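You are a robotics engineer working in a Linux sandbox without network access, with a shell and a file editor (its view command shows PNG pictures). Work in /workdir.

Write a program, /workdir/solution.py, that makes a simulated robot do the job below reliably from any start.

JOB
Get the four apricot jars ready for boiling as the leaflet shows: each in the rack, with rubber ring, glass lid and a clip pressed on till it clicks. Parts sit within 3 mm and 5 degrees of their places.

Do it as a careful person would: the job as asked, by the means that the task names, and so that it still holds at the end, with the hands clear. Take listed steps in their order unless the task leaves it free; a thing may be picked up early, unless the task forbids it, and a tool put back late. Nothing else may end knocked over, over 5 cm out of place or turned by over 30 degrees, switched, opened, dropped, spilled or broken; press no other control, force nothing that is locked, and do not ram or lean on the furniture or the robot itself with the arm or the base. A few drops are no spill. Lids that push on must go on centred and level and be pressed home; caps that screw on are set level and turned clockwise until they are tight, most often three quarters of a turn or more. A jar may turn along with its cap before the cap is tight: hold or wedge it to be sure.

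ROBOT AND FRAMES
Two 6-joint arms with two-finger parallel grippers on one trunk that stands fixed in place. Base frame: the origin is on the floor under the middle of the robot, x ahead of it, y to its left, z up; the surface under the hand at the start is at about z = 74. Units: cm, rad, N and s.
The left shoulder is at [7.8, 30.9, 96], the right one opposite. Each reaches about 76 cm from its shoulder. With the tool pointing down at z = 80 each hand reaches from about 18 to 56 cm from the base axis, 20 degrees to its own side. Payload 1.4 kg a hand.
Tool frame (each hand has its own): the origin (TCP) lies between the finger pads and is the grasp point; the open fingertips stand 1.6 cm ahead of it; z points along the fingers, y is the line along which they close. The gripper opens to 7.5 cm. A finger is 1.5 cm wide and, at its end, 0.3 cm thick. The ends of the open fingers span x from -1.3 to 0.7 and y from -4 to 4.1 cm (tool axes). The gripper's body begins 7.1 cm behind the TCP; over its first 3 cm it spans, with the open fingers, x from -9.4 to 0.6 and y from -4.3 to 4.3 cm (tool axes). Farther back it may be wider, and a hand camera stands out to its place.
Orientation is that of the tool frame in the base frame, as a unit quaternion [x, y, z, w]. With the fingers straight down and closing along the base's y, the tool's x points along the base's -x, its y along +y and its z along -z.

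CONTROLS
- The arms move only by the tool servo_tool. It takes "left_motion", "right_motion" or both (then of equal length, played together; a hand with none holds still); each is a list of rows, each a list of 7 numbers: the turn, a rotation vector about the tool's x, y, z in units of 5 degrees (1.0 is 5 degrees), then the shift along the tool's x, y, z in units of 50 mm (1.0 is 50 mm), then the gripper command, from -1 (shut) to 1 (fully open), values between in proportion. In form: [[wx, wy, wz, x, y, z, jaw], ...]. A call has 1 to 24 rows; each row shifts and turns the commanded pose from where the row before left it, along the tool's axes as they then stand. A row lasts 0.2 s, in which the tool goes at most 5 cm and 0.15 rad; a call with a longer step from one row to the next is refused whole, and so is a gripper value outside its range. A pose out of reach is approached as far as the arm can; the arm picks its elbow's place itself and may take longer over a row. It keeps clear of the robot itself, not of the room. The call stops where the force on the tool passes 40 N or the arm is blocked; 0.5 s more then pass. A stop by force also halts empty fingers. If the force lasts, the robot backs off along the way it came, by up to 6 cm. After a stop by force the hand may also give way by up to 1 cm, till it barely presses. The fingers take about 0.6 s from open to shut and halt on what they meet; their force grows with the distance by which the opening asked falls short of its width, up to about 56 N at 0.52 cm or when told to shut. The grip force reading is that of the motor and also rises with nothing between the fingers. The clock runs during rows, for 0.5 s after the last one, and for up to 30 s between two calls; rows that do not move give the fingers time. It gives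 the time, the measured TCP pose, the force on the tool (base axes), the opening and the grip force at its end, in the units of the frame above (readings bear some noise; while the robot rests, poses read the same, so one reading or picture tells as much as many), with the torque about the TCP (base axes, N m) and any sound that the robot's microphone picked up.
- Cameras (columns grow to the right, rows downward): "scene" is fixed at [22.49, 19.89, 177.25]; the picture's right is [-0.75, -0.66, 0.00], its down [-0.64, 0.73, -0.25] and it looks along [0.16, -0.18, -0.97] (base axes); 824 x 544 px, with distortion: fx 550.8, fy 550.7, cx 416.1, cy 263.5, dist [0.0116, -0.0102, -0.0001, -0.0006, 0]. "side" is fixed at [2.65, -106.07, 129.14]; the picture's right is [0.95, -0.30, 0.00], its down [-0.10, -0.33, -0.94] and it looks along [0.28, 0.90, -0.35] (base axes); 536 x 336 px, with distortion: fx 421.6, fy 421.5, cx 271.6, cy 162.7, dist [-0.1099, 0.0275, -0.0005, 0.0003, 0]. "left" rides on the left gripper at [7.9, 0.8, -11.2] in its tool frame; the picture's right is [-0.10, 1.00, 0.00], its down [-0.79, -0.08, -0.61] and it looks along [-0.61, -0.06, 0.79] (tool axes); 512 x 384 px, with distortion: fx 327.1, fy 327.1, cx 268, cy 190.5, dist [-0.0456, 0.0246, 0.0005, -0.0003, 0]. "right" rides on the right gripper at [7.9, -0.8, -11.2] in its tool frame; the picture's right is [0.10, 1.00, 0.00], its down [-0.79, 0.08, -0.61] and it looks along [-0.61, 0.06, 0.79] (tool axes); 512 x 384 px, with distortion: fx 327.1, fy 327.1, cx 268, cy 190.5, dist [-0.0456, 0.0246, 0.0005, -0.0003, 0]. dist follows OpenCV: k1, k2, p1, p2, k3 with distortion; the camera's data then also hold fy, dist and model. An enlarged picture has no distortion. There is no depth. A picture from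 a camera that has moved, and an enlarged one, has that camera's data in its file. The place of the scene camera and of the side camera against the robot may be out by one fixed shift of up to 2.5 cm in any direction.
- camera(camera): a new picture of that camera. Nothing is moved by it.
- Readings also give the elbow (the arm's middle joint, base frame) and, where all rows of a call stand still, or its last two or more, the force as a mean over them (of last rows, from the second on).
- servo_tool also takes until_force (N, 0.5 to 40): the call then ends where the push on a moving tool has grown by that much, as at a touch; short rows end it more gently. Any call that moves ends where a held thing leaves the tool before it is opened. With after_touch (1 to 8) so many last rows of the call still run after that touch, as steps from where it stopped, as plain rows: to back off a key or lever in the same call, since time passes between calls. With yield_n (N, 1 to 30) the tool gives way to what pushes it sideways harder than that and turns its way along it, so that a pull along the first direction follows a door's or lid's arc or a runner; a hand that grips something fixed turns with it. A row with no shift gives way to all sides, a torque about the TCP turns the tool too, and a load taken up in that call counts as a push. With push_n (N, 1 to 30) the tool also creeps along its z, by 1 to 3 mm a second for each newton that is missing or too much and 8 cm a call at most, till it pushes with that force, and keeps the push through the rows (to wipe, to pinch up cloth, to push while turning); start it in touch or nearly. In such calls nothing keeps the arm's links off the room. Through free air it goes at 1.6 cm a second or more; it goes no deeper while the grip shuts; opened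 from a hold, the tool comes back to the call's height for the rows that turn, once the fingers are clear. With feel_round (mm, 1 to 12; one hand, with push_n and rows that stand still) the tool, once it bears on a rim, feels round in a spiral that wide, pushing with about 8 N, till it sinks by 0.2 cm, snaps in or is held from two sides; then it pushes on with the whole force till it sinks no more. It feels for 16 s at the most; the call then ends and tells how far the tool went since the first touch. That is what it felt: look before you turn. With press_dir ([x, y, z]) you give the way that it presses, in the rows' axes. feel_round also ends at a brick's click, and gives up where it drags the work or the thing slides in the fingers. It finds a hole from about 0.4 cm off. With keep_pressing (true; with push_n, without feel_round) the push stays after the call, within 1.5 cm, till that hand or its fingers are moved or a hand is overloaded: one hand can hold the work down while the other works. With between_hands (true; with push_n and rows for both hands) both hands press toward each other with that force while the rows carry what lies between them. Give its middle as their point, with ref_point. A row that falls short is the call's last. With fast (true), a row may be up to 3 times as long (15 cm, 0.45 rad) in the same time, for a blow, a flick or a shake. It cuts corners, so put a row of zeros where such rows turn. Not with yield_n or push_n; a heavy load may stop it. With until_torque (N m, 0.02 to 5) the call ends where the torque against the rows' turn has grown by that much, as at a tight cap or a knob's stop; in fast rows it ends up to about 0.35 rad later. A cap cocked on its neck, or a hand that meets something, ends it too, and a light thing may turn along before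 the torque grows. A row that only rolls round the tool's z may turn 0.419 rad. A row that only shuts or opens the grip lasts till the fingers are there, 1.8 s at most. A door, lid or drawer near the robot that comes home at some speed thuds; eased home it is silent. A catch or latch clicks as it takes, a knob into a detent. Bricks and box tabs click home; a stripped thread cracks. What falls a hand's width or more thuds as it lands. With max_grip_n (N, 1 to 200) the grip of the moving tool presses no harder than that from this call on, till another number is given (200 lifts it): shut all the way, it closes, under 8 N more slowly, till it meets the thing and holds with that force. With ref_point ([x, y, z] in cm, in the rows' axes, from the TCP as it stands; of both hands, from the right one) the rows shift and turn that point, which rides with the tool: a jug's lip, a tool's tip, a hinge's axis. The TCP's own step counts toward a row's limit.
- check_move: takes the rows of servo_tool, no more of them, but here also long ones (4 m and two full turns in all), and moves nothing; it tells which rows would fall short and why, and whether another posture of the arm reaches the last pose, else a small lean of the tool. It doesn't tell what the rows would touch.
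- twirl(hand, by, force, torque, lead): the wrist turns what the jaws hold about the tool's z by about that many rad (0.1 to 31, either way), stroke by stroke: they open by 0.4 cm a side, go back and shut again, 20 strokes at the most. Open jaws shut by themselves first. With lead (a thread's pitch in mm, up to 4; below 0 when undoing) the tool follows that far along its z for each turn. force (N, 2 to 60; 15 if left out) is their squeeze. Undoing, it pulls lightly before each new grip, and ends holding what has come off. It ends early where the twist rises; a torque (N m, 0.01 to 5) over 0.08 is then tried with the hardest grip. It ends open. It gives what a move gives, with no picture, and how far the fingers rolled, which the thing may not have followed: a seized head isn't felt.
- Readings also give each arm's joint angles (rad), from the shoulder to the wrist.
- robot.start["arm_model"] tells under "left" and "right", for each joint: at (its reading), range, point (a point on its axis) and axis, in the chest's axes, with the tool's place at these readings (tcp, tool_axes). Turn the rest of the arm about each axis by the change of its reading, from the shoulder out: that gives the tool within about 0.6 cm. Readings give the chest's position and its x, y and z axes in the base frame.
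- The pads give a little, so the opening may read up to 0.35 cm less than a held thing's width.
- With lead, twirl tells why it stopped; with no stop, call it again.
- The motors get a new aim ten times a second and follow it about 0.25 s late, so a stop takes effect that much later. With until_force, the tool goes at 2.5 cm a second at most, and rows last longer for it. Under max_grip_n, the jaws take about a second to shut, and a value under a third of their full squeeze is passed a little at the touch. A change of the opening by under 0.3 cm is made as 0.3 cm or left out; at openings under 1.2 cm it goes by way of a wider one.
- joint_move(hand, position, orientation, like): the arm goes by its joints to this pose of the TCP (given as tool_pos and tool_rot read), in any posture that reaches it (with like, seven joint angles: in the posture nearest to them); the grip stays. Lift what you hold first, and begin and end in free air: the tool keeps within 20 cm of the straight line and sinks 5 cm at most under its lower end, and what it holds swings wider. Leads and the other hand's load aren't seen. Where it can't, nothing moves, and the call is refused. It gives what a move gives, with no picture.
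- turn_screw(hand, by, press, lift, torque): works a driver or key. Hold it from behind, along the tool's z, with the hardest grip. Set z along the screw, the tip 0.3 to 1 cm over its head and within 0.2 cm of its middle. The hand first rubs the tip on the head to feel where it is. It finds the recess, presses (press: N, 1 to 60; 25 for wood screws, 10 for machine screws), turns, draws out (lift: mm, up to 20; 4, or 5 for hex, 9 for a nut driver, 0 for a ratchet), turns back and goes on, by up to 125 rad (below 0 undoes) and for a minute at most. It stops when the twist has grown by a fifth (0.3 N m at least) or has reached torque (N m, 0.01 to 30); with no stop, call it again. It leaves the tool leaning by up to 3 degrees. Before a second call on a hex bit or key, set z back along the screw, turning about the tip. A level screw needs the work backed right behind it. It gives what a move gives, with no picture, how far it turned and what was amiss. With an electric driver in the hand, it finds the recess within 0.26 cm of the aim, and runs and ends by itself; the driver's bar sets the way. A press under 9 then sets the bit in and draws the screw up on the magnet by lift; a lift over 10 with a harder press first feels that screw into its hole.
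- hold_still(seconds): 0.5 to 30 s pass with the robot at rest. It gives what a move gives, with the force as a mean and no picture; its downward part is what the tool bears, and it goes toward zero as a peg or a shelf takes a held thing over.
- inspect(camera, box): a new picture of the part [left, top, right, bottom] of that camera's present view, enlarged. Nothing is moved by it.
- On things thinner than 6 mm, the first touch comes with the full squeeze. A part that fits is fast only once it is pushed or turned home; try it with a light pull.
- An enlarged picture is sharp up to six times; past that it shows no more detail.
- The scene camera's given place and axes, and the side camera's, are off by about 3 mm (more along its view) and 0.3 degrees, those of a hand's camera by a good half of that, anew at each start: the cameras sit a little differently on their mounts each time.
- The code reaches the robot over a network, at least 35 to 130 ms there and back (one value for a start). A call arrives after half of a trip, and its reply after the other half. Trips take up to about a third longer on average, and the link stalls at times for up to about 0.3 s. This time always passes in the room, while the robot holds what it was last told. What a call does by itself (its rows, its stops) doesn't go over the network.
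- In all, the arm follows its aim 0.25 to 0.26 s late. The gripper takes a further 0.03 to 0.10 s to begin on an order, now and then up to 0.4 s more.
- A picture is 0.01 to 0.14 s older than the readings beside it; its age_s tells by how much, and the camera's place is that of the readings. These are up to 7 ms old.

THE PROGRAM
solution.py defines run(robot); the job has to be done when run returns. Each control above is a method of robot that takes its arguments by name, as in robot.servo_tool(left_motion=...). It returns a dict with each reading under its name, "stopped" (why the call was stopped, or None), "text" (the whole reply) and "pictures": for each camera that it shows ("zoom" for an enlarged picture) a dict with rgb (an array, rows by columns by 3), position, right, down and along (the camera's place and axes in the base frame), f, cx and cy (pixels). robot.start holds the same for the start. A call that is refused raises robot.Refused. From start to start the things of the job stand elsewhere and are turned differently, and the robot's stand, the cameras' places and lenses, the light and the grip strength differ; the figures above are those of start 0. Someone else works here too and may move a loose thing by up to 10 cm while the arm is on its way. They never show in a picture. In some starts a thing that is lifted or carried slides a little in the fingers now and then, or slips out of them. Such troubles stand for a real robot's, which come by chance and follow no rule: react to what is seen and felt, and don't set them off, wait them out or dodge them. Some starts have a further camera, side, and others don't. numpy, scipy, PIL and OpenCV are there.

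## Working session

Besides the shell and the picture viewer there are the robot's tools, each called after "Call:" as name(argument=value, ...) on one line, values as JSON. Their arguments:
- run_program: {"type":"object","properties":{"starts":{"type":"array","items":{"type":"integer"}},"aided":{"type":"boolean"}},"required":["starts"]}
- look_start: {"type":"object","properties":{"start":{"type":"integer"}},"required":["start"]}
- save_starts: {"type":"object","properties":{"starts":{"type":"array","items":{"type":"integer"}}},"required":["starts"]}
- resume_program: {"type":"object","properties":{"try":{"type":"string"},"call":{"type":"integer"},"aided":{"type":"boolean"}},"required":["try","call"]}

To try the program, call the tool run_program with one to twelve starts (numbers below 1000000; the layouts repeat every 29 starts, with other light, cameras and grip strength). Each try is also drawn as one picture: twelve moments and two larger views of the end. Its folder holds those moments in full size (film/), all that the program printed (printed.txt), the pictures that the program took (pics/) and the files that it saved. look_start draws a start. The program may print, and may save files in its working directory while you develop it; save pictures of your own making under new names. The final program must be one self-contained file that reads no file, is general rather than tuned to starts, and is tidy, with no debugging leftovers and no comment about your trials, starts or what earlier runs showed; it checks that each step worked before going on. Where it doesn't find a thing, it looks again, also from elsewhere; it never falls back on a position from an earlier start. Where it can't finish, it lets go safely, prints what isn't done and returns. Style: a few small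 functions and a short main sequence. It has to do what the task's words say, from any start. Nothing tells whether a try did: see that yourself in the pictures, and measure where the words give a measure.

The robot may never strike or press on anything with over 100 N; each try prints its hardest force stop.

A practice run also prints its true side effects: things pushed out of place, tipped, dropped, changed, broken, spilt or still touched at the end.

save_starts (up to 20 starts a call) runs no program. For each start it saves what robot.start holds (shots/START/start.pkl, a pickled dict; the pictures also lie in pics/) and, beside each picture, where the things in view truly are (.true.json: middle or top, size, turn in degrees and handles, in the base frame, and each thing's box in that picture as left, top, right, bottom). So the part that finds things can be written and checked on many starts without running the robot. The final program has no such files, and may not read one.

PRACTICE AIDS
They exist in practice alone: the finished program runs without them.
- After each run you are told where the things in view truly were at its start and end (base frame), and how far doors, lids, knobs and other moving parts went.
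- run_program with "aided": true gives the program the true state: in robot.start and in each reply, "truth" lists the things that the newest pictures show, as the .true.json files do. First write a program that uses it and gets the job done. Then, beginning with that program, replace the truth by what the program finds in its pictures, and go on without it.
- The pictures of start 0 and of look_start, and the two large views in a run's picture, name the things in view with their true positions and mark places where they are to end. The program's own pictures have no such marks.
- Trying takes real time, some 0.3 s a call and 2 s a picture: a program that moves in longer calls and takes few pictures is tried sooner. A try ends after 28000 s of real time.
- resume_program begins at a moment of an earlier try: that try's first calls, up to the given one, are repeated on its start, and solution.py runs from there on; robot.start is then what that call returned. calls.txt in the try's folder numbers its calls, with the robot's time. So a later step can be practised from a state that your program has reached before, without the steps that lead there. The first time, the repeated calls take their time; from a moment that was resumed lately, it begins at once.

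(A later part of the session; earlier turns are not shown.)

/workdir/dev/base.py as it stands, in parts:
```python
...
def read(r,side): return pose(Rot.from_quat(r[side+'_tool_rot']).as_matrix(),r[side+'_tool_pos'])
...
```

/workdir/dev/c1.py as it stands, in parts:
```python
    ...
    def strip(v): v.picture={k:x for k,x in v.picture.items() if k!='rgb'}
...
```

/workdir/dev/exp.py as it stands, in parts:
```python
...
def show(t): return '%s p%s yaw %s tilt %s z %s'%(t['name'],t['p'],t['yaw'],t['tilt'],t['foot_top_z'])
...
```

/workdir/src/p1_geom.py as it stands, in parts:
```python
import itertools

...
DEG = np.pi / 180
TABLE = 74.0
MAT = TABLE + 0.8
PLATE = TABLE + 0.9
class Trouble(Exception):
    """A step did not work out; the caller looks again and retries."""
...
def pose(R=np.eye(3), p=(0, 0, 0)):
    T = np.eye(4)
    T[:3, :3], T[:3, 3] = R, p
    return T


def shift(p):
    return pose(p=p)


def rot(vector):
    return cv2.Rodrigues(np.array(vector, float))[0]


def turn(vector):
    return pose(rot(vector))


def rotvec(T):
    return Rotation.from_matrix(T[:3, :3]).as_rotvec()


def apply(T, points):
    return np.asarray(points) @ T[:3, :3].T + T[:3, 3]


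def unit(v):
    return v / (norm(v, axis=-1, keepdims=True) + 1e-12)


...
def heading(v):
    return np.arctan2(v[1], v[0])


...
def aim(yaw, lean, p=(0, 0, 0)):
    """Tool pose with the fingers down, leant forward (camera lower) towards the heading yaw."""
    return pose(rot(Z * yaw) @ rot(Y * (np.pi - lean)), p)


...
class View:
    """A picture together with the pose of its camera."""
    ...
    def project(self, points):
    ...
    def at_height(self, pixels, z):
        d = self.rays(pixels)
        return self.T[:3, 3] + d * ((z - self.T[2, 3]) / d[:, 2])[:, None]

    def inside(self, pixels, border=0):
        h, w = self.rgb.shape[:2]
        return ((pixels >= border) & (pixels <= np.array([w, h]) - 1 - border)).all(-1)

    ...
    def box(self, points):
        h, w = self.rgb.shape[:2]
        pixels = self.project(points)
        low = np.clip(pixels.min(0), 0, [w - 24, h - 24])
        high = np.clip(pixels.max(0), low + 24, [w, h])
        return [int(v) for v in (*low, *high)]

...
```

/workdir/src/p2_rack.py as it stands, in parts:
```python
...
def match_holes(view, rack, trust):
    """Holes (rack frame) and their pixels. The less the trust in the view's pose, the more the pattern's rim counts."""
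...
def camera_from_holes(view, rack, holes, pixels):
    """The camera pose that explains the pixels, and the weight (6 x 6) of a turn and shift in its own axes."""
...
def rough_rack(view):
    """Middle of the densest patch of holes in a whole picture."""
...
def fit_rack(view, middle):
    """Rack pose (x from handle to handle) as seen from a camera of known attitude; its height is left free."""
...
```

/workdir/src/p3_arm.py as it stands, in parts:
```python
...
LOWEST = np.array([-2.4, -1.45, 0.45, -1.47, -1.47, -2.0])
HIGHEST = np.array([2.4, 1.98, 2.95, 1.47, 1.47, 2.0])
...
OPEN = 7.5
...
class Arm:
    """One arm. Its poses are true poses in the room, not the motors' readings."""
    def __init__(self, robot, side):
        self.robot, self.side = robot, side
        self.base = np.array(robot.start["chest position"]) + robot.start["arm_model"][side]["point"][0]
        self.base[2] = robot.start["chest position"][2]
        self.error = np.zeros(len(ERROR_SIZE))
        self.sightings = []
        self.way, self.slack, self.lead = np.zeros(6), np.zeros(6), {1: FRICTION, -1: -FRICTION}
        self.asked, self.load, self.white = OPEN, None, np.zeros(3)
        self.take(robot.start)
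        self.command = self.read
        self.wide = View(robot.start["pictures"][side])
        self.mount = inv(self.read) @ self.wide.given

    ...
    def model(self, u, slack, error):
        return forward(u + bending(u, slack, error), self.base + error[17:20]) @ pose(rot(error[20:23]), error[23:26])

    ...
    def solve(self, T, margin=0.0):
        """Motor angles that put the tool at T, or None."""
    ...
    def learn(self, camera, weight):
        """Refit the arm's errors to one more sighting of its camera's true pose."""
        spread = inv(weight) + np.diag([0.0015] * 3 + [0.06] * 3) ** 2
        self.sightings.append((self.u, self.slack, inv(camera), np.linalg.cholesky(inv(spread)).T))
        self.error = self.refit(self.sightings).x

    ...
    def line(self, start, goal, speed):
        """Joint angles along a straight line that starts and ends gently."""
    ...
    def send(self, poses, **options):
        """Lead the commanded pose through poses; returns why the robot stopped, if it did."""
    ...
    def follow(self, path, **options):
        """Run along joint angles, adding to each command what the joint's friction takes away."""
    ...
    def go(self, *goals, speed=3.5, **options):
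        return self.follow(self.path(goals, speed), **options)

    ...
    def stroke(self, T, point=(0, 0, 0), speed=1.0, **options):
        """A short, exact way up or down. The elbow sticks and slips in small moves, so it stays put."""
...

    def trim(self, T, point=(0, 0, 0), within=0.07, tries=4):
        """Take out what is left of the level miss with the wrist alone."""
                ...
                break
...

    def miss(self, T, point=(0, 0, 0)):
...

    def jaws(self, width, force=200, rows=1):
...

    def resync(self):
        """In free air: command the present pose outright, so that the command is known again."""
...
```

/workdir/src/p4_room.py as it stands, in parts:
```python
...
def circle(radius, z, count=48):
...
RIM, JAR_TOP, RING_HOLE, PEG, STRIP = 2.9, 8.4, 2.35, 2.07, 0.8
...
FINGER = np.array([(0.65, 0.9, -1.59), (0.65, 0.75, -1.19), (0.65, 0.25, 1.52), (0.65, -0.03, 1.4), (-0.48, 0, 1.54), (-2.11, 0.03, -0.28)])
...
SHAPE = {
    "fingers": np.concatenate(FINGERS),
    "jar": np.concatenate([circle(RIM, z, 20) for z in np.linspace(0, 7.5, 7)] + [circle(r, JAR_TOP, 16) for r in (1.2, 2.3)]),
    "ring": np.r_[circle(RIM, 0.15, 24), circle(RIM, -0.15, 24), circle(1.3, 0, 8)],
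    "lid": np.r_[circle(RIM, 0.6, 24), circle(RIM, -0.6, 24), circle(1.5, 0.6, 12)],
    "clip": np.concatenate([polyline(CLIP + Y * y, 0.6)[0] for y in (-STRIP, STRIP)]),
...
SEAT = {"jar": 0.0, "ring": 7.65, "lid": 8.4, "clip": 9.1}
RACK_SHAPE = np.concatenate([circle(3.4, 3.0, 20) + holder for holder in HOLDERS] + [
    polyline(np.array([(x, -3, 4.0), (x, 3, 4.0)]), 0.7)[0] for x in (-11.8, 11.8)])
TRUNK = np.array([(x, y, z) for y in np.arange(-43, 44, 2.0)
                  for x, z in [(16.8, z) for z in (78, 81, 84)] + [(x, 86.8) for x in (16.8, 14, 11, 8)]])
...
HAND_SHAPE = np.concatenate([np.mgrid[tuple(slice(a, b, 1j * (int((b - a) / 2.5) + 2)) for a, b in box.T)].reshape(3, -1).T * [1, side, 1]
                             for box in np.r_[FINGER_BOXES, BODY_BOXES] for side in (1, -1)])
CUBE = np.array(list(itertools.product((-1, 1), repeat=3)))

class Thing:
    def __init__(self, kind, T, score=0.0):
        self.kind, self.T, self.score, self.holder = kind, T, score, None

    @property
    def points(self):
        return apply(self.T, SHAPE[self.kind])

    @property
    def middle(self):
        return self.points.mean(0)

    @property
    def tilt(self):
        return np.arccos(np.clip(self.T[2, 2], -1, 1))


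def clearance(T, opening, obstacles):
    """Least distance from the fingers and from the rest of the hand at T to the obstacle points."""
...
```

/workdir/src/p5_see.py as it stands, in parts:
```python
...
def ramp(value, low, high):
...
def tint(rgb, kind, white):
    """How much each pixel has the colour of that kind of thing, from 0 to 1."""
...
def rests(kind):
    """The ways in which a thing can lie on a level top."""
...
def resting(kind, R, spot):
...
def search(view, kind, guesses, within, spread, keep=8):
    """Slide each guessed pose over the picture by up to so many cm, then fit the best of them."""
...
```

View /workdir/tmp/m.png

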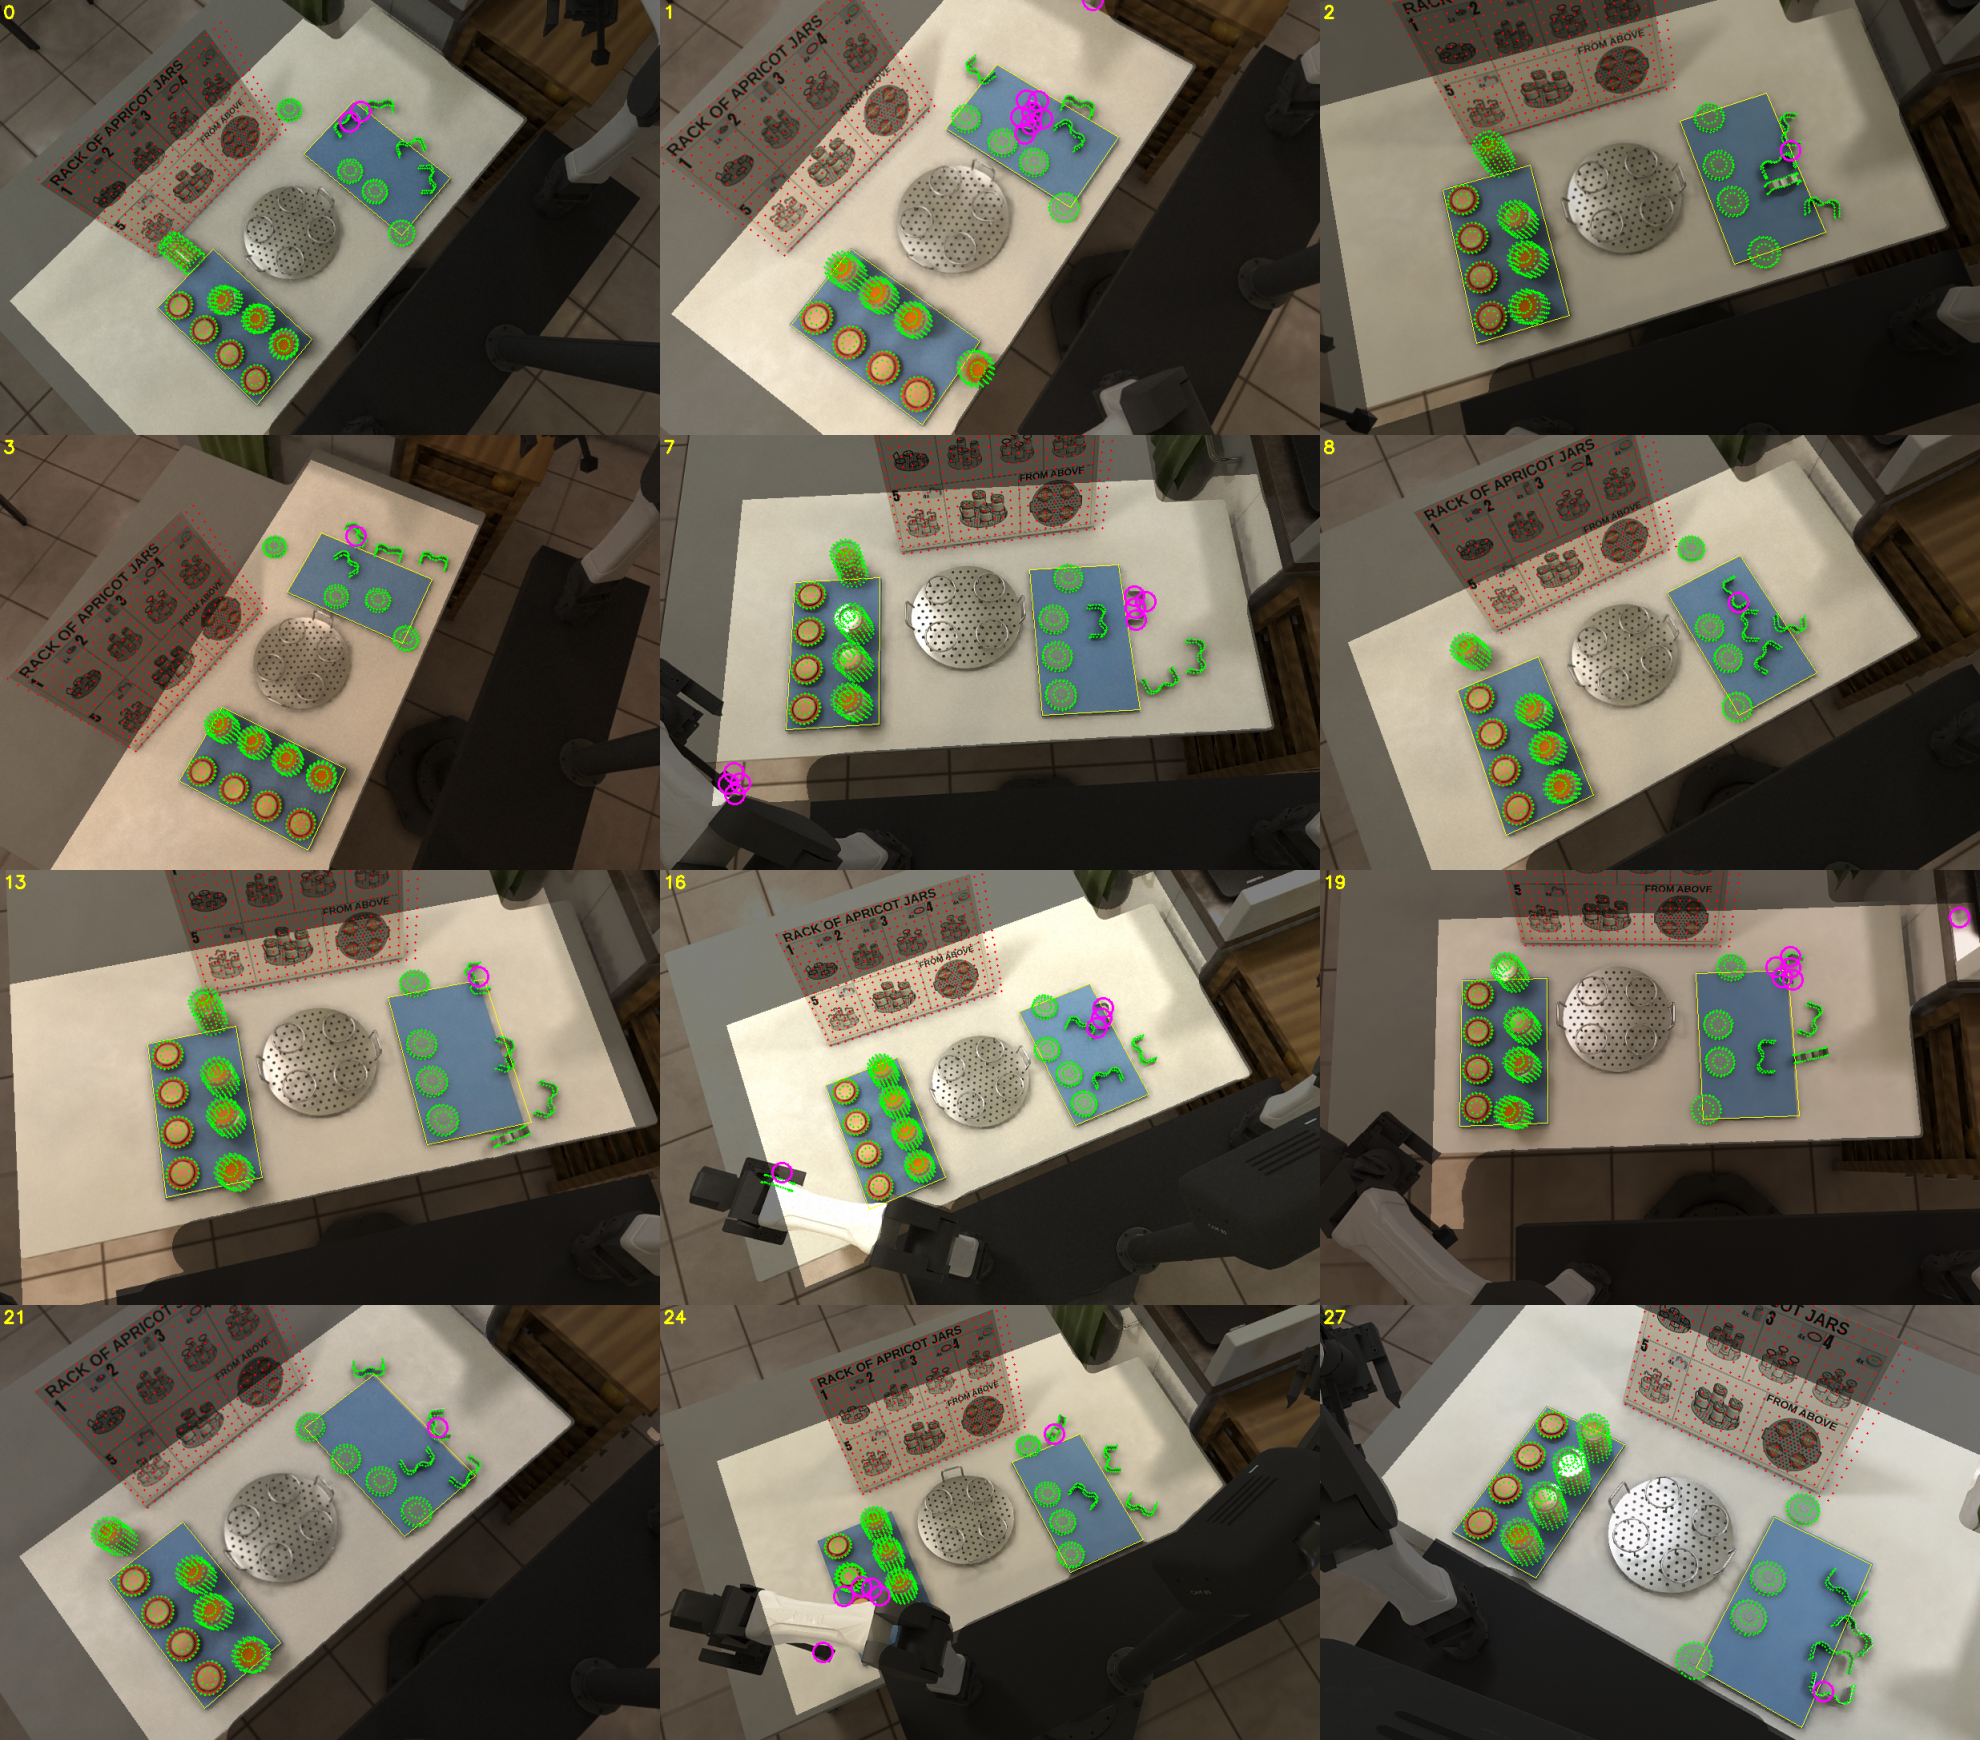

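```bash
cd /workdir && cat > src/p6_survey.py <<'E'


# ---------------------------------------------------------------- the survey of the table

KINDS = ("jar", "ring", "lid", "clip")
SURE = 0.3
MAP_MIDDLE, MAP_HALF, MAP_DENSITY = np.array([49.0, 7.0]), np.array([33.0, 57.0]), 6
FOOTPRINT = {"jar": (0, 2.4), "ring": (2.3, 2.9), "lid": (0, 2.8), "clip": (0, 3.0)}
MID_HEIGHT = {"jar": MAT + 4.2, "ring": MAT + 1.15, "lid": MAT + 0.5, "clip": MAT + 0.5}


def table_map(view, z):
    return view.plan(shift((*MAP_MIDDLE, z)), MAP_HALF, MAP_DENSITY)


def to_cells(points):
    return np.int32((np.reshape(points, (-1, 3))[:, :2] - MAP_MIDDLE + MAP_HALF) * MAP_DENSITY)


def from_cell(cell, z):
    return np.r_[np.array(cell) / MAP_DENSITY + MAP_MIDDLE - MAP_HALF, z]


def disc(radius):
    return cv2.getStructuringElement(cv2.MORPH_ELLIPSE, (2 * int(radius * MAP_DENSITY) + 1,) * 2)


def blank(image, points, radius):
    for cell in to_cells(points).tolist():
        cv2.circle(image, cell, int(radius * MAP_DENSITY), 0, -1)
    return image


def white_of(view, rack):
    """The colour cast of a camera, read off the steel rack."""
    plate = view.plan(rack, 8, 4).reshape(-1, 3).astype(float)
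    logs = np.log(plate[(plate.max(1) > 40) & (plate.max(1) < 245)] + 8)
    return np.median(logs - logs.mean(1, keepdims=True), 0) if len(logs) else np.zeros(3)


def find_mats(view):
    """Frames and half sizes of the blue mats."""
    blue = np.uint8(tint(table_map(view, MAT), "mat", view.white) > 0.5)
    for step, radius in ((cv2.MORPH_OPEN, 0.4), (cv2.MORPH_CLOSE, 3.0)):
        blue = cv2.morphologyEx(blue, step, disc(radius))
    boxes = [cv2.minAreaRect(patch) for patch in cv2.findContours(blue, cv2.RETR_EXTERNAL, cv2.CHAIN_APPROX_SIMPLE)[0]
             if cv2.contourArea(patch) > 150 * MAP_DENSITY ** 2]
    return [(pose(rot(Z * angle * DEG), from_cell(middle, MAT)), np.array(size) / MAP_DENSITY / 2) for middle, size, angle in boxes]


def find_leaflet(view, rack):
    """Points on the leaflet, which leans back from the nearest long straight edge beyond the rack."""
    half, density, lines = np.array([11.0, 42.0]), 4, []
    for yaw in np.arange(-16, 17) * DEG:
        frame = pose(rot(Z * yaw), (rack[0, 3] + 22, rack[1, 3], TABLE))
        grey = np.log(np.float32(view.plan(frame, half, density)).mean(2) + 8)
        step = cv2.dilate(np.abs(cv2.blur(cv2.Sobel(grey, cv2.CV_32F, 1, 0), (1, 5))), np.ones((1, 2)))
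        cover = cv2.blur(ramp(step, 0.1, 0.25), (1, 40 * density), borderType=cv2.BORDER_CONSTANT)
        _, score, _, place = cv2.minMaxLoc(cover - np.float32(0.015 * np.arange(cover.shape[1]) / density))
        lines.append((score, frame @ shift(np.r_[np.array(place) / density - half, 0])))
    foot = max(lines, key=lambda line: line[0])[1]
    return apply(foot, [(0.45 * z, y, z) for z in np.arange(0, 30, 1.8) for y in np.arange(-22, 23, 1.8)])


def table_top(view):
    """Which cells of the map show the pale table or something on it."""
    rgb = table_map(view, TABLE)
    logs = np.log(cv2.GaussianBlur(np.float32(rgb), (0, 0), 1) + 8)
    change = logs - np.median(logs[logs.mean(2) >= np.median(logs[rgb.any(2)].mean(1))], 0)
    top = np.uint8((change.mean(2) > -0.55) & (np.ptp(change, axis=2) < 0.22) | (tint(rgb, "mat", view.white) > 0.5))
    for step, radius in ((cv2.MORPH_OPEN, 0.8), (cv2.MORPH_CLOSE, 5.0), (cv2.MORPH_ERODE, 0.6)):
        top = cv2.morphologyEx(top, step, disc(radius))
    return top


def hints(view, kind):
    """How much each cell of the map speaks for that kind of thing: its colour, or for a clip its corners."""
    rgb = table_map(view, MID_HEIGHT[kind])
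    if kind != "clip":
        return np.float32(tint(rgb, kind, view.white) * table_top(view))
    grey = cv2.GaussianBlur(np.log(np.float32(rgb).mean(2) + 20), (0, 0), 0.7)
    return np.clip(np.sqrt(np.abs(cv2.cornerMinEigenVal(grey, 7))), 0, 0.06) * table_top(view)


def likeliest(view, kind, hint, known, doubted):
    """The place that looks most like that kind of thing, apart from where known points show and doubted places."""
    eye, z = view.T[:3, 3], MID_HEIGHT[kind]
    known = known[known[:, 2] < eye[2] - 5]
    blank(hint, eye + (known - eye) * (z - eye[2]) / (known[:, 2:] - eye[2]), 1.3)
    reach = np.hypot(*np.mgrid[-20:21, -20:21]) / MAP_DENSITY
    evidence = cv2.filter2D(hint, -1, np.float32((reach >= FOOTPRINT[kind][0]) & (reach <= FOOTPRINT[kind][1])))
    return from_cell(cv2.minMaxLoc(blank(evidence, doubted, 2.5))[3], z)


class SceneCamera:
    """The fixed camera. The room's frame is its own, set to the height at which the rack stands."""

    def __init__(self, robot):
        self.robot, self.lift, self.white, self.wide = robot, 0.0, np.zeros(3), None

    def look(self, points=None):
        """A picture, enlarged on the given points."""
        if points is None:
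            view = self.wide = View(self.robot.camera(camera="scene")["pictures"]["scene"])
        else:
            view = View(self.robot.inspect(camera="scene", box=self.wide.box(points))["pictures"]["zoom"])
        view.T, view.white = shift(Z * self.lift) @ view.given, self.white
        return view


class Room:
    """What is known of the table and the things on it."""

    def __init__(self, robot):
        self.scene, self.left, self.right = SceneCamera(robot), Arm(robot, "left"), Arm(robot, "right")
        self.rack, self.things, self.mats, self.leaflet = None, [], [], np.zeros((0, 3))
        self.mirages, self.unease = [], 0.0

    def floor(self, points):
        """Height of whatever lies flat under the points."""
        heights = np.full(np.shape(points)[:-1], TABLE)
        for frame, half in self.mats:
            heights[(np.abs((points - frame[:3, 3]) @ frame[:3, :2]) < half).all(-1)] = MAT
        heights[norm((points - self.rack[:3, 3])[..., :2], axis=-1) < 11.3] = PLATE
        return heights

    def obstacles(self, *but):
        return np.concatenate([TRUNK + self.left.error[17:20], self.leaflet, apply(self.rack, RACK_SHAPE)]
                              + [thing.points for thing in self.things if thing not in but])

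    def stack(self, holder):
        return [thing for thing in self.things if thing.holder == holder]

    def beneath(self, point):
        """The seated things right under a point."""
        return [thing for thing in self.things if thing.holder is not None and norm((thing.middle - point)[:2]) < 4.5]

    def loose(self, kind):
        return [thing for thing in self.things if thing.kind == kind and thing.holder is None]

    def missing(self, kind):
        return len(HOLDERS) - sum(thing.kind == kind for thing in self.things)

    def seat(self, kind, holder):
        """Where that kind of thing belongs in a holder: on the axis of the jar, if that is there."""
        T, stack = self.rack @ shift(HOLDERS[holder] + Z * SEAT[kind]), self.stack(holder)
        return pose(T[:3, :3], np.r_[stack[0].T[:2, 3], T[2, 3]]) if stack else T

    def find_rack(self):
        wide = self.scene.look()
        for middle in (rough_rack(wide), None if self.rack is None else self.rack[:3, 3]):
            rack = None if middle is None else fit_rack(self.scene.look(middle + CUBE * [13, 13, 1]), middle)
            if rack is not None:
                break
        else:
            raise Trouble("the rack is not in sight")
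        if self.rack is None:
            self.scene.lift, self.scene.white = PLATE - rack[2, 3], white_of(wide, rack)
            self.rack = shift(Z * self.scene.lift) @ rack
            self.scene.look()
            return
        rack = pose(rack[:3, :3], wide.at_height(wide.project(rack[:3, 3]), PLATE)[0])
        rack = rack if rack[:3, 0] @ self.rack[:3, 0] > 0 else rack @ turn(Z * np.pi)
        for thing in self.things:
            thing.T = rack @ inv(self.rack) @ thing.T
        self.rack = rack

    def identify(self, camera, kind, spot):
        """Note the thing of that kind that rests about there; tells whether the camera shows a new one."""
        guesses = [resting(kind, R, spot) for R in rests(kind)]
        view = camera.look(apply(guesses[0], SHAPE[kind].mean(0)) + CUBE * [7, 7, 1])
        thing = search(view, kind, guesses, 2.5, [0.1, 0.1, 0.1, 0.4, 0.4, 0.15])
        others = [other for other in self.things if other.kind == kind or other.holder is None] + self.mirages
        if thing.score < SURE or any(norm((other.middle - thing.middle)[:2]) < 1.5 for other in others):
            return False
        self.things.append(thing)
        return True

    def find(self, camera, wide, kind, tries):
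        """Look closely at the likeliest places in a whole picture, till all things of that kind are known."""
        hint, doubted = hints(wide, kind), []
        hands = [apply(arm.T, HAND_SHAPE) for arm in (self.left, self.right)]
        plate = [apply(self.rack, np.c_[HOLES * 1.1, np.zeros(len(HOLES))])] * (kind == "clip")
        while self.missing(kind) and len(doubted) < tries:
            place = likeliest(wide, kind, hint, np.concatenate([self.obstacles()] + hands + plate), doubted)
            if not self.identify(camera, kind, np.r_[place[:2], self.floor(place) + (kind == "ring")]):
                doubted.append(place)

    def survey(self):
        """Find the rack, the mats, the leaflet and the loose things anew. The arms have to be parked."""
        self.things = [thing for thing in self.things if thing.holder is not None]
        self.find_rack()
        self.mats, self.leaflet = find_mats(self.scene.wide), find_leaflet(self.scene.wide, self.rack)
        for holder in range(len(HOLDERS)):
            for kind in KINDS[len(self.stack(holder)):][:1] if self.stack(holder) and self.unease else ():
                self.identify(self.scene, kind, self.seat(kind, holder)[:3, 3] + Z * SHAPE[kind][:, 2].min())
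        for kind in ("ring", "jar", "lid", "clip"):
            self.find(self.scene, self.scene.wide, kind, 6)
E
cat > src/p7_plan.py <<'E'


# ---------------------------------------------------------------- choosing grips and ways

# A grip: the tool's pose in the thing's frame, the point between the pads that counts, the opening
# for the approach, the squeeze, and the openings at which the thing is held properly.
Grip = collections.namedtuple("Grip", "T pad opening force widths")
Move = collections.namedtuple("Move", "rating arm thing grip goals goal")
HOVER = 6.0
YAWS = np.arange(0, 360, 15) * DEG
LEANS = np.arange(0.05, 0.86, 0.1)
PARK = {"left": aim(1.3, 0.35, (15, 62, 100)), "right": aim(-1.1, 0.35, (21, -60, 100))}
FINGER_LOWS = np.r_[FINGER, [(-7, 0, -6)]]


def grip_at(frame, pad, opening, force, widths):
    return Grip(frame @ shift(-np.array(pad, float)), np.array(pad, float), opening, force, widths)


def lying(thing):
    return 45 * DEG < thing.tilt < 135 * DEG


def clip_by_legs(frame):
    return grip_at(frame, (0, 0, 0.75), OPEN, 45, (6.0, 6.9))


def grips(room, thing, handover=False):
    """Groups of grips; those of one group leave the same choice of poses for setting the thing down."""
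    kind = thing.kind
    if kind == "jar":
        leans = np.outer([1, -1], [0.6, 0.75, 0.9, 1.05, 1.57, 1.9, 2.2]).ravel() if lying(thing) else LEANS
        height = 4.4 if lying(thing) else 6.6
        return [[grip_at(aim(yaw, lean, Z * height), (0, 0, 0), OPEN, 40, (5.1, 6.0)) for yaw in YAWS] for lean in leans]
    if kind == "lid":
        return [[grip_at(aim(yaw, lean), (0.2, 0, 1.2), OPEN, 20, (5.3, 6.0)) for yaw in YAWS] for lean in LEANS]
    if kind == "ring":
        mat = min(room.mats, key=lambda mat: norm(mat[0][:3, 3] - thing.middle))[0] if room.mats else np.eye(4)
        yaws = heading(mat[:3, 0] @ thing.T[:3, :3]) + np.add.outer(np.arange(4) * 90, [0, -12, 12]).ravel() * DEG
        return [[grip_at(aim(yaw, lean) @ shift(Y * side * 2.67), (0.1, 0, 1.2), 1.1, 15, (0.2, 0.8)) for yaw in yaws]
                for lean in LEANS[1:] for side in (1, -1)]
    if not lying(thing):
        upward = pose(rot(X * np.pi * (thing.T[2, 2] < 0)), -Z * 0.9)
        return [[clip_by_legs(upward @ aim(yaw, lean))] for yaw in (np.pi / 2, -np.pi / 2) for lean in np.arange(-0.55, 0.8, 0.15)]
    return [[grip_at(turn(-X * np.pi / 2) @ aim(yaw, 0, Z * 0.3) @ turn(X * roll) @ turn(-Y * lean), (0.05, 0, 1.0), 2.3, 25, (0.05, 1.1))]
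            for yaw in ((np.pi,) if handover else (np.pi, 0)) for lean in LEANS[:-1] for roll in (0, 0.2, -0.2, 0.4, -0.4)]


def astride(grip):
    """For a ring: the tool's pose with the open fingers on either side of it, nearer the one opposite the grip."""
    return grip.T @ shift(Y * inv(grip.T)[1, 3] * (1 - 0.5 / 2.67))


def ease(room, arm, T, opening, obstacles):
    """How comfortably the hand stands at T; minus infinity if it cannot."""
    u = arm.solve(T, 0.05)
    if u is None:
        return -np.inf
    tips = apply(T, np.concatenate([(FINGER_LOWS + Y * opening / 2) * [1, side, 1] for side in (1, -1)]))
    fingers, body = clearance(T, opening, obstacles)
    height = (tips[:, 2] - room.floor(tips)).min()
    if fingers < 0.25 or body < 0.8 or height < -0.55:
        return -np.inf
    margin = np.minimum(u - LOWEST, HIGHEST - u).min()
    return (1.5 * min(fingers, 1.2) + 0.5 * min(body, 3) + 2 * min(height, 0.1) + 4 * min(margin, 0.35)
            - 0.3 * abs(u[4]) - 0.2 * abs(u[5]) + room.unease * RANDOM.standard_normal())


def best(options, rate):
    """The highest rating and the option that has it."""
    return max(((rate(option), option) for option in options), key=lambda rated: rated[0], default=(-np.inf, None))


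def best_goal(room, arm, thing, held, opening, goals):
    """The best of the goals for a thing whose pose in the tool's frame is held."""
    obstacles = room.obstacles(thing, *room.beneath(goals[0][:3, 3]))
    return best(goals, lambda goal: ease(room, arm, goal @ inv(held), opening, obstacles))


def plan_move(room, arm, thing, goals):
    """The best way for one arm to take a thing to one of the goals (None: to the other hand)."""
    obstacles, moves = room.obstacles(thing, *room.beneath(thing.middle)), []

    def rate(grip):
        rating = ease(room, arm, thing.T @ grip.T, grip.opening, obstacles) - 1.5 * abs(np.arcsin(-grip.T[2, 0]) - 0.35) * (thing.kind != "clip")
        if thing.kind == "clip" and lying(thing):
            rating -= 4 * abs(grip.T[2, 2]) + abs(grip.T[1, 0] + 0.25)
        return min(rating, ease(room, arm, thing.T @ astride(grip), OPEN, obstacles)) if thing.kind == "ring" else rating

    for group in grips(room, thing, handover=goals is None):
        rating, grip = best(group, rate)
        if rating > -np.inf:
            end, goal = (0, None) if goals is None else best_goal(room, arm, thing, inv(grip.T), grip.opening, goals)
            moves.append(Move(rating + end, arm, thing, grip, goals, goal))
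    rating, move = best(moves, lambda move: move.rating)
    return move if rating > -np.inf else None


def turned(T, kind):
    """The poses that are as good as T for that kind of thing."""
    return [T @ turn(Z * yaw) for yaw in ((0, np.pi) if kind == "clip" else YAWS)]


def plan_direct(room, thing, holder):
    """The move that ends in the holder, for a clip on its side by way of both hands."""
    if thing.kind == "clip" and lying(thing):
        return plan_move(room, room.right, thing, None)
    return plan_move(room, room.left, thing, turned(room.seat(thing.kind, holder), thing.kind))


def free_spots(room, thing, near):
    """Flat, empty places between the mats' outer edges, the nearest first."""
    corners = [apply(frame, CUBE * np.r_[half, 0]) for frame, half in room.mats] + [apply(room.rack, circle(11, 0))]
    hull, taken = cv2.convexHull(np.float32(np.concatenate(corners)[:, :2])), cKDTree(room.obstacles(thing)[:, :2])
    radius, spots = 5.0 if thing.kind == "jar" else 4.0, []
    for spot in sorted(np.mgrid[20:66:1.5, -40:56:1.5, 0:1].reshape(3, -1).T, key=lambda spot: norm(spot[:2] - near)):
        if (cv2.pointPolygonTest(hull, spot[:2].tolist(), True) > 2 and taken.query(spot[:2])[0] > radius + 1.5
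                and all(norm(spot - other) > 5 for other in spots)):
            heights = room.floor(spot + circle(radius, 0, 16))
            if np.ptp(heights) == 0 and heights[0] != PLATE:
                spots.append(spot)
                yield spot + Z * heights[0]


def stagings(room, thing, spot):
    """Sets of resting poses at a spot from which the thing is easier to take, the most useful first."""
    if thing.kind != "clip":
        yield turned(resting(thing.kind, np.eye(3), spot), thing.kind)
        if thing.kind == "jar" and lying(thing):
            ahead = heading(spot - room.left.base)
            yield [resting("jar", rot(Z * (ahead + way)) @ rot(X * np.pi / 2) @ rot(Z * yaw), spot) for way in (0, np.pi) for yaw in YAWS]
        return
    ahead = heading(spot - room.right.base)
    for rolls, yaws in [((90, -90), (90, -90, 75, -75))] if lying(thing) else [((roll, -roll), range(0, 360, 30)) for roll in (80, 68, 58)]:
        yield [resting("clip", rot(Z * (ahead + yaw * DEG)) @ rot(X * roll * DEG), spot) for roll in rolls for yaw in yaws]


def plan_detour(room, thing, holder):
    """A move to a free spot, if possible to one from which the thing can go straight to the holder."""
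    arms = (room.left, room.right)[::1 if thing.kind in ("jar", "ring") else -1]
    near = {"jar": (42, 30), "ring": (42, 30), "lid": (37, 0), "clip": (38, -22)}[thing.kind]
    moves, start = [], thing.T
    for arm, spot in itertools.product(arms, list(itertools.islice(free_spots(room, thing, near), 5))):
        move = next(filter(None, (plan_move(room, arm, thing, goals) for goals in stagings(room, thing, spot))), None)
        if move:
            thing.T = Thing(thing.kind, move.goal).T
            onward, thing.T = plan_direct(room, thing, holder), start
            if onward:
                return move
            moves.append(move)
    return moves[0] if moves else None


def plan(room, kind, holder):
    """The next move towards getting a thing of that kind into the holder."""
    things = room.loose(kind)
    stray = [thing for thing in things if room.beneath(thing.middle) or norm((thing.middle - room.rack[:3, 3])[:2]) < 11]
    for choice in (stray, things):
        move = best(filter(None, (plan_direct(room, thing, holder) for thing in choice)), lambda move: move.rating)[1]
        move = move or next(filter(None, (plan_detour(room, thing, holder) for thing in choice)), None)
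        if move:
            return move
    raise Trouble("no %s can be taken" % kind)


def plan_handover(room, holder):
    """The giver's pose and the taker's grip for passing on the clip that the right hand holds by its strip."""
    giver, taker, clip = room.right, room.left, room.right.load
    seats, obstacles = turned(room.seat("clip", holder), "clip"), room.obstacles()
    rating, grip = best([clip_by_legs(aim(np.pi / 2, lean, -Z * 0.9)) for lean in LEANS],
                        lambda grip: best_goal(room, taker, clip, inv(grip.T), OPEN, seats)[0] + 1.5 * grip.T[2, 0])
    poses = [aim(yaw * DEG, lean, (x, y, z)) @ turn(-X * roll * DEG) for x in (33, 39) for y in (-14, -6) for z in (92, 97)
             for yaw in range(-30, 61, 15) for lean in (0, 0.3) for roll in (35, 50, 65)]
    ease_of_both, T = best(poses, lambda T: min(ease(room, giver, T, 1, obstacles), ease(room, taker, T @ clip.T @ grip.T, OPEN, obstacles),
                                                ease(room, taker, T @ clip.T @ grip.T @ shift(-Z * 7), OPEN, obstacles)))
    if rating + ease_of_both == -np.inf:
        raise Trouble("the clip cannot be handed over")
    return T, grip


def raised(arm, T, height):
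    """A pose within reach at that height, above T or a little nearer to the shoulder."""
    inward = unit((arm.base - T[:3, 3]) * [1, 1, 0])
    for back, tip in ((0, 0), (3, 0), (0, 0.2), (6, 0), (0, 0.4), (10, 0), (15, 0), (6, 0.4)):
        via = pose(rot(np.cross(Z, inward) * tip) @ T[:3, :3], T[:3, 3] + Z * (height - T[2, 3]) + inward * back)
        if arm.solve(via, 0.03) is not None:
            return [via]
    return []


def travel(room, arm, goal):
    """Go to a pose by a way that keeps the hand and its load clear of everything."""
    other = room.right if arm is room.left else room.left
    obstacles = np.r_[room.obstacles(), apply(other.T, HAND_SHAPE)]
    tree, ways = cKDTree(obstacles), []

    def gap(u):
        T = arm.model(u, arm.slack, arm.error)
        load = tree.query(apply(T, arm.load.points), distance_upper_bound=4)[0].min() if arm.load else np.inf
        return min(*clearance(T, arm.width, obstacles), load)

    for height in (0, 86, 91, 96, 101, 106):
        vias = [via for T in (arm.T, goal) if T[2, 3] < height - 1 for via in raised(arm, T, height)]
        if vias or not height:
            path = arm.path(vias + [goal])
            gaps = np.array([gap(u) for a, b in zip([arm.u] + path, path) for u in ((a + b) / 2, b)])
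            ways.append(((np.maximum(3 - gaps, 0) ** 3).sum() + 0.1 * len(path), gaps, path))
            if gaps.min() >= 3:
                break
    _, gaps, path = min(ways, key=lambda way: way[0])
    if gaps.min() < min(0.6, gaps[0], gaps[-1]) - 0.3:
        raise Trouble("the %s hand has no clear way" % arm.side)
    if arm.follow(path) or norm(arm.miss(goal)) > 3:
        raise Trouble("the %s hand was held up on its way" % arm.side)
E
cat > src/p8_skills.py <<'E'


# ---------------------------------------------------------------- getting to know the arms

def park(room, arm):
    if norm(arm.miss(PARK[arm.side])) > 6:
        travel(room, arm, PARK[arm.side])


def find_fingers(arm):
    """Correct the camera's mount by where the open fingers show in its picture."""
    tips = search(arm.look(apply(arm.T, CUBE * [1, 4.8, 2])), "fingers", [arm.T], 0.8, [0.003] * 3 + [0.4] * 3)
    if tips.score > 0.45:
        arm.mount = inv(tips.T) @ arm.T @ arm.mount


def outlooks(room, arm):
    """Roomy poses from which the hand's camera sees the rack, with their joint angles."""
    middle, obstacles, found = room.rack[:3, 3], room.obstacles(), []
    for yaw, back, z, lean in itertools.product(YAWS, (0, 7, 14, 22, 30), (88, 95), (0.1, 0.35, 0.6)):
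        T = aim(yaw, lean, middle * [1, 1, 0] + rot(Z * yaw) @ [-back, 0, z])
        u, view = arm.solve(T, 0.2), View(arm.wide.picture, T @ arm.mount)
        if u is not None and view.inside(view.project(middle), 70) and min(clearance(T, OPEN, obstacles)) > 5:
            found.append((u, T))
    return found


def sight_rack(room, arm, trust, zoom=True):
    """The hand camera's true pose and its weight, judged by the rack's holes; None if too few show."""
    view = arm.look(apply(room.rack, circle(12, 0)) if zoom else None)
    match = match_holes(view, room.rack, trust)
    if match is None or len(match[0]) < 12:
        return None
    arm.white = white_of(view, room.rack) if not arm.sightings else arm.white
    return camera_from_holes(view, room.rack, *match)


def calibrate(room, arm, count):
    """Learn the arm's errors from looks at the rack out of postures that differ as much as they can."""
    find_fingers(arm)
    options, visited = outlooks(room, arm), []
    while options and len(arm.sightings) < count and len(visited) < count + 4:
        if arm.sightings:
            u, T = max(options, key=lambda option: min(norm((option[0] - other) * [1.5, 1.5, 1.5, 1, 1, 0.6]) for other in visited))
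        else:
            u, T = min(options, key=lambda option: norm(option[1][:3, 3] - room.rack[:3, 3] - Z * 30) + 5 * abs(option[0][5]))
        options = [option for option in options if norm(option[0] - u) > 0.2]
        visited.append(u)
        if arm.solve(T) is not None:
            travel(room, arm, T)
            sighting = sight_rack(room, arm, 1.0 if arm.sightings else 0.2, zoom=bool(arm.sightings))
            if sighting:
                arm.learn(*sighting)
    park(room, arm)


def look_around(room, kind):
    """Search with the hands' cameras for what the fixed camera does not show."""
    sides = [(room.left, 34), (room.right, -20)][::1 if kind in ("jar", "ring") else -1]
    for arm, y in sides:
        for yaw in (0, 0.9, -0.9):
            if room.missing(kind):
                travel(room, arm, aim(yaw, 0.15, (31, y, 95)))
                room.find(arm, arm.look(), kind, 2)
        park(room, arm)


# ---------------------------------------------------------------- taking and setting down

DROP = {"jar": -0.2, "ring": 1.25, "lid": 0.1, "clip": 0.1}
GATE = {"jar": 3.6, "ring": 1.5, "lid": 1.8, "clip": 3.0}


def locate(arm, kind, T, within=1.5, others=()):
    """The thing expected at T as the hand's camera sees it from here, or None."""
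    view = arm.look(Thing(kind, T).middle + CUBE * [4.3, 4.3, 4.5 if kind == "jar" else 2])
    thing = search(view, kind, [T], within, [0.08] * 3 + [0.4] * 3)
    if thing.score < 0.45 and len(others):
        thing = max(thing, search(view, kind, [T, *others], within, [0.1] * 3 + [0.5] * 3), key=lambda thing: thing.score)
    return thing if thing.score > SURE else None


def lower(arm, T, point, gate):
    """Straight down from a hover till the point of the hand is where T has it, lined up at the gate's height."""
    if norm(arm.miss(T, point)[:2]) > 0.6:
        arm.go(arm.above(T, point, max(gate + 1.5, -arm.miss(T, point)[2])))
    above = arm.above(T, point, gate)
    stopped = arm.stroke(above, point)
    arm.trim(above, point)
    stopped = stopped or arm.stroke(T, point, speed=0.7)
    if not stopped and arm.miss(T, point)[2] < -0.15:
        stopped = arm.stroke(T, point)
    if stopped or arm.miss(T, point)[2] < -0.6:
        raise Trouble("the %s hand met something on its way down" % arm.side)
    arm.trim(T, point)


def rise(arm, height, point=(0, 0, 0)):
    arm.stroke(shift(Z * height) @ arm.T, point, speed=1.5)


def approach(room, arm, thing, T, pad):
    """Hover over a thing with the hand at T in its frame; tells whether it lies as was thought."""
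    travel(room, arm, arm.above(thing.T @ T, pad, HOVER))
    spot = np.r_[thing.middle[:2], thing.points[:, 2].min()]
    seen = locate(arm, thing.kind, thing.T, 2.5, [resting(thing.kind, R, spot) for R in rests(thing.kind)])
    if seen is None:
        room.mirages = room.mirages + [thing] if thing.score < 0.4 else room.mirages
        raise Trouble("a %s is not where it was seen" % thing.kind)
    change, thing.T, thing.score = inv(thing.T) @ seen.T, seen.T, seen.score
    return norm(change[:3, 3]) < 2 and norm(rotvec(change)) < 14 * DEG


def open_gap(arm, ring, grip):
    """Push a ring against its peg, so that a finger fits in on the other side."""
    lower(arm, ring.T @ astride(grip), grip.pad, 2.0)
    arm.jaws(5.8, rows=2)
    arm.jaws(6.6)
    rise(arm, 3.0, grip.pad)
    arm.jaws(grip.opening)
    arm.go(arm.above(ring.T @ grip.T, grip.pad, 4.5))
    arm.stroke(arm.above(ring.T @ grip.T, grip.pad, 2.5), grip.pad)
    seen = locate(arm, "ring", ring.T)
    if seen is None:
        raise Trouble("a ring is not where it was seen")
    ring.T = seen.T


def take_hold(room, arm, thing, grip):
    """Shut the fingers on a thing; from here on it is the arm's load."""
    arm.jaws(0, grip.force)
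    if not grip.widths[0] < arm.width < grip.widths[1]:
        arm.jaws(grip.opening, rows=2)
        raise Trouble("the fingers missed a %s" % thing.kind)
    arm.load, arm.grip = Thing(thing.kind, shift(Y * (inv(grip.T) - inv(arm.T) @ thing.T)[1, 3]) @ inv(arm.T) @ thing.T), grip
    room.things = [other for other in room.things if other is not thing]


def pick(room, arm, thing, grip):
    """Lift a thing; False if it lay otherwise than was thought, so that the move has to be planned again."""
    arm.jaws(OPEN if thing.kind == "ring" else grip.opening)
    if not approach(room, arm, thing, astride(grip) if thing.kind == "ring" else grip.T, grip.pad):
        return False
    if thing.kind == "ring":
        open_gap(arm, thing, grip)
    lower(arm, thing.T @ grip.T, grip.pad, 1.5 if thing.kind == "ring" else 2.5)
    take_hold(room, arm, thing, grip)
    rise(arm, 4.0, grip.pad)
    return True


def check_load(arm):
    """See how the load sits in the fingers now."""
    arm.send([arm.command])
    seen = arm.width > arm.grip.widths[0] and locate(arm, arm.load.kind, arm.T @ arm.load.T)
    if not seen:
        raise Trouble("a %s has slipped in the fingers" % arm.load.kind)
    arm.load.T = inv(arm.T) @ seen.T


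def carry(room, arm, goals):
    """Bring the load over the handiest of the goals, and return that one."""
    load = arm.load
    rating, goal = best_goal(room, arm, load, load.T, arm.grip.opening, goals)
    if rating == -np.inf:
        raise Trouble("the %s cannot be set down as it is held" % load.kind)
    travel(room, arm, arm.above(goal @ inv(load.T), load.T[:3, 3], HOVER + (load.kind == "clip")))
    check_load(arm)
    return goal


def release(room, arm):
    """Let go of the load and rise; it is a loose thing again."""
    thing = Thing(arm.load.kind, arm.T @ arm.load.T, 1.0)
    arm.jaws(max(arm.grip.opening, 1.6), rows=2)
    arm.load = None
    room.things.append(thing)
    rise(arm, HOVER - 0.5, arm.grip.pad)
    return thing


def set_down(room, arm, goals):
    goal = carry(room, arm, goals)
    lower(arm, goal @ inv(arm.load.T), arm.load.T[:3, 3], 2.5)
    thing = release(room, arm)
    thing.T = goal
    return thing


def hand_over(room, holder):
    """Pass the clip from the right hand to the left, which takes it across its legs."""
    giver, taker = room.right, room.left
    travel(room, giver, raised(giver, giver.T, 88)[0] if raised(giver, giver.T, 88) else giver.T)
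    check_load(giver)
    T, grip = plan_handover(room, holder)
    travel(room, giver, T)
    check_load(giver)
    clip = Thing("clip", giver.T @ giver.load.T)
    taker.jaws(OPEN)
    travel(room, taker, clip.T @ grip.T @ shift(-Z * 7))
    for back, within in ((3.5, 2.5), (0, 1.0)):
        clip = locate(taker, "clip", clip.T, within)
        if clip is None:
            raise Trouble("the left hand does not see the clip that it is to take")
        taker.go(clip.T @ grip.T @ shift(-Z * back), speed=1.5)
    if norm(taker.miss(clip.T @ grip.T, grip.pad)) > 0.15:
        taker.stroke(clip.T @ grip.T, grip.pad)
    take_hold(room, taker, clip, grip)
    giver.jaws(giver.grip.opening, rows=2)
    giver.load = None
    giver.go(giver.T @ shift(-Z * 6), speed=2)
    park(room, giver)


# ---------------------------------------------------------------- putting the jars together

def true_seat(room, arm, kind, holder):
    """The seat's place as the hand's camera shows it: by the rack's holes for a jar, else by the part below."""
    seat = room.seat(kind, holder)
    if kind == "jar":
        sighting = sight_rack(room, arm, 0.3, zoom=False)
        place = sighting and apply(arm.T @ arm.mount @ inv(sighting[0]), seat[:3, 3])
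    else:
        below = room.stack(holder)[-1].kind
        seen = locate(arm, below, room.seat(below, holder), 1.0)
        top = JAR_TOP * (below == "jar")
        place = seen and apply(seen.T, Z * top) + Z * (SEAT[kind] - SEAT[below] - top)
    if place is None or norm(place - seat[:3, 3]) > 1.0:
        raise Trouble("the seat for a %s is not where it was" % kind)
    return place


def press(arm):
    """Push the held clip straight down, harder and harder, till it is heard to snap on."""
    for force in (12, 18, 24, 30):
        arm.send([arm.command] * 10, push_n=force, press_dir=(-arm.T[2, :3]).tolist())
        if "snap" in arm.reply["text"] or "click" in arm.reply["text"]:
            return True
    return False


def install(room, arm, holder):
    """Put the load in its seat and check that it sits there."""
    kind = arm.load.kind
    goal = carry(room, arm, turned(room.seat(kind, holder), kind))
    goal = pose(goal[:3, :3], true_seat(room, arm, kind, holder))
    lower(arm, shift(Z * DROP[kind]) @ goal @ inv(arm.load.T), arm.load.T[:3, 3], GATE[kind])
    snapped = kind != "clip" or press(arm)
    if kind == "clip":
        arm.command = arm.read
        arm.resync()
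    thing = release(room, arm)
    seen = locate(arm, kind, goal)
    if not snapped or seen is None or norm(seen.T[:3, 3] - goal[:3, 3]) > 0.4 or seen.tilt > 4.5 * DEG:
        raise Trouble("a %s does not sit right" % kind)
    thing.T, thing.holder = room.seat(kind, holder), holder


def advance(room, kind, holder):
    """Make one move towards getting a thing of that kind into the holder."""
    if not room.loose(kind):
        look_around(room, kind)
    move = plan(room, kind, holder)
    park(room, room.right if move.arm is room.left else room.left)
    if not pick(room, move.arm, move.thing, move.grip):
        return
    if move.goals is None:
        hand_over(room, holder)
    elif norm(move.goal[:3, 3] - room.seat(kind, holder)[:3, 3]) > 1:
        set_down(room, move.arm, move.goals)
        return
    install(room, room.left, holder)


def clear_hands(room):
    """After a trouble: get both hands out of the way and empty."""
    for arm in (room.right, room.left):
        if arm.T[2, 3] < 92:
            arm.jaws(arm.asked)
            rise(arm, 5.0)
        arm.command = arm.read
        arm.resync()
        if arm.load and arm.width < arm.grip.widths[0]:
            arm.load = None
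        if arm.load:
            put_aside(room, arm)
        park(room, arm)


def put_aside(room, arm):
    load = arm.load
    for spot in itertools.islice(free_spots(room, load, arm.T[:2, 3]), 8):
        lie = rests(load.kind) if load.kind == "clip" else [rot(Z * yaw) for yaw in YAWS]
        rating, goal = best_goal(room, arm, load, load.T, arm.grip.opening, [resting(load.kind, R, spot) for R in lie])
        if rating > -np.inf:
            travel(room, arm, arm.above(goal @ inv(load.T), load.T[:3, 3], 4))
            arm.stroke(goal @ inv(load.T), load.T[:3, 3])
            release(room, arm)
            return
E
cat > src/p9_main.py <<'E'


# ---------------------------------------------------------------- the job

def open_steps(room):
    """What is left to do, in the leaflet's order; the far holders come first."""
    holders = np.argsort(-norm(apply(room.rack, HOLDERS) - room.left.base, axis=1))
    return [(kind, holder) for level, kind in enumerate(KINDS) for holder in holders if len(room.stack(holder)) <= level]


def prepare(room):
    for arm in (room.left, room.right):
        arm.resync()
        arm.go(PARK[arm.side])
    room.survey()
    calibrate(room, room.left, 7)
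    calibrate(room, room.right, 5)


def run(robot):
    room = Room(robot)
    prepare(room)
    troubled = False
    for _ in range(60):
        if not open_steps(room):
            break
        try:
            if troubled:
                clear_hands(room)
                room.survey()
                troubled = False
            advance(room, *open_steps(room)[0])
        except Trouble as trouble:
            print(trouble)
            troubled, room.unease = True, min(room.unease + 0.05, 0.3)
    clear_hands(room)
    print("not done: %s" % open_steps(room) if open_steps(room) else "all four jars are ready")
E
sed -i 's/^import itertools/import collections\nimport itertools/' src/p1_geom.py
python - <<'E'
p='/workdir/src/p4_room.py'; s=open(p).read()
s=s.replace('''class Thing:
    def __init__(self, kind, T, score=0.0):
        self.kind, self.T, self.score, self.holder = kind, T, score, None
''','''class Thing:
    def __init__(self, kind, T, score=0.0):
        self.kind, self.T, self.score, self.holder = kind, T, score, None
''')
open(p,'w').write(s)
p='/workdir/src/p3_arm.py'; s=open(p).read()
s=s.replace("self.asked, self.load, self.white = OPEN, None, np.zeros(3)","self.asked, self.load, self.grip, self.white = OPEN, None, None, np.zeros(3)")
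open(p,'w').write(s)
E
```

```text
(no output)
```

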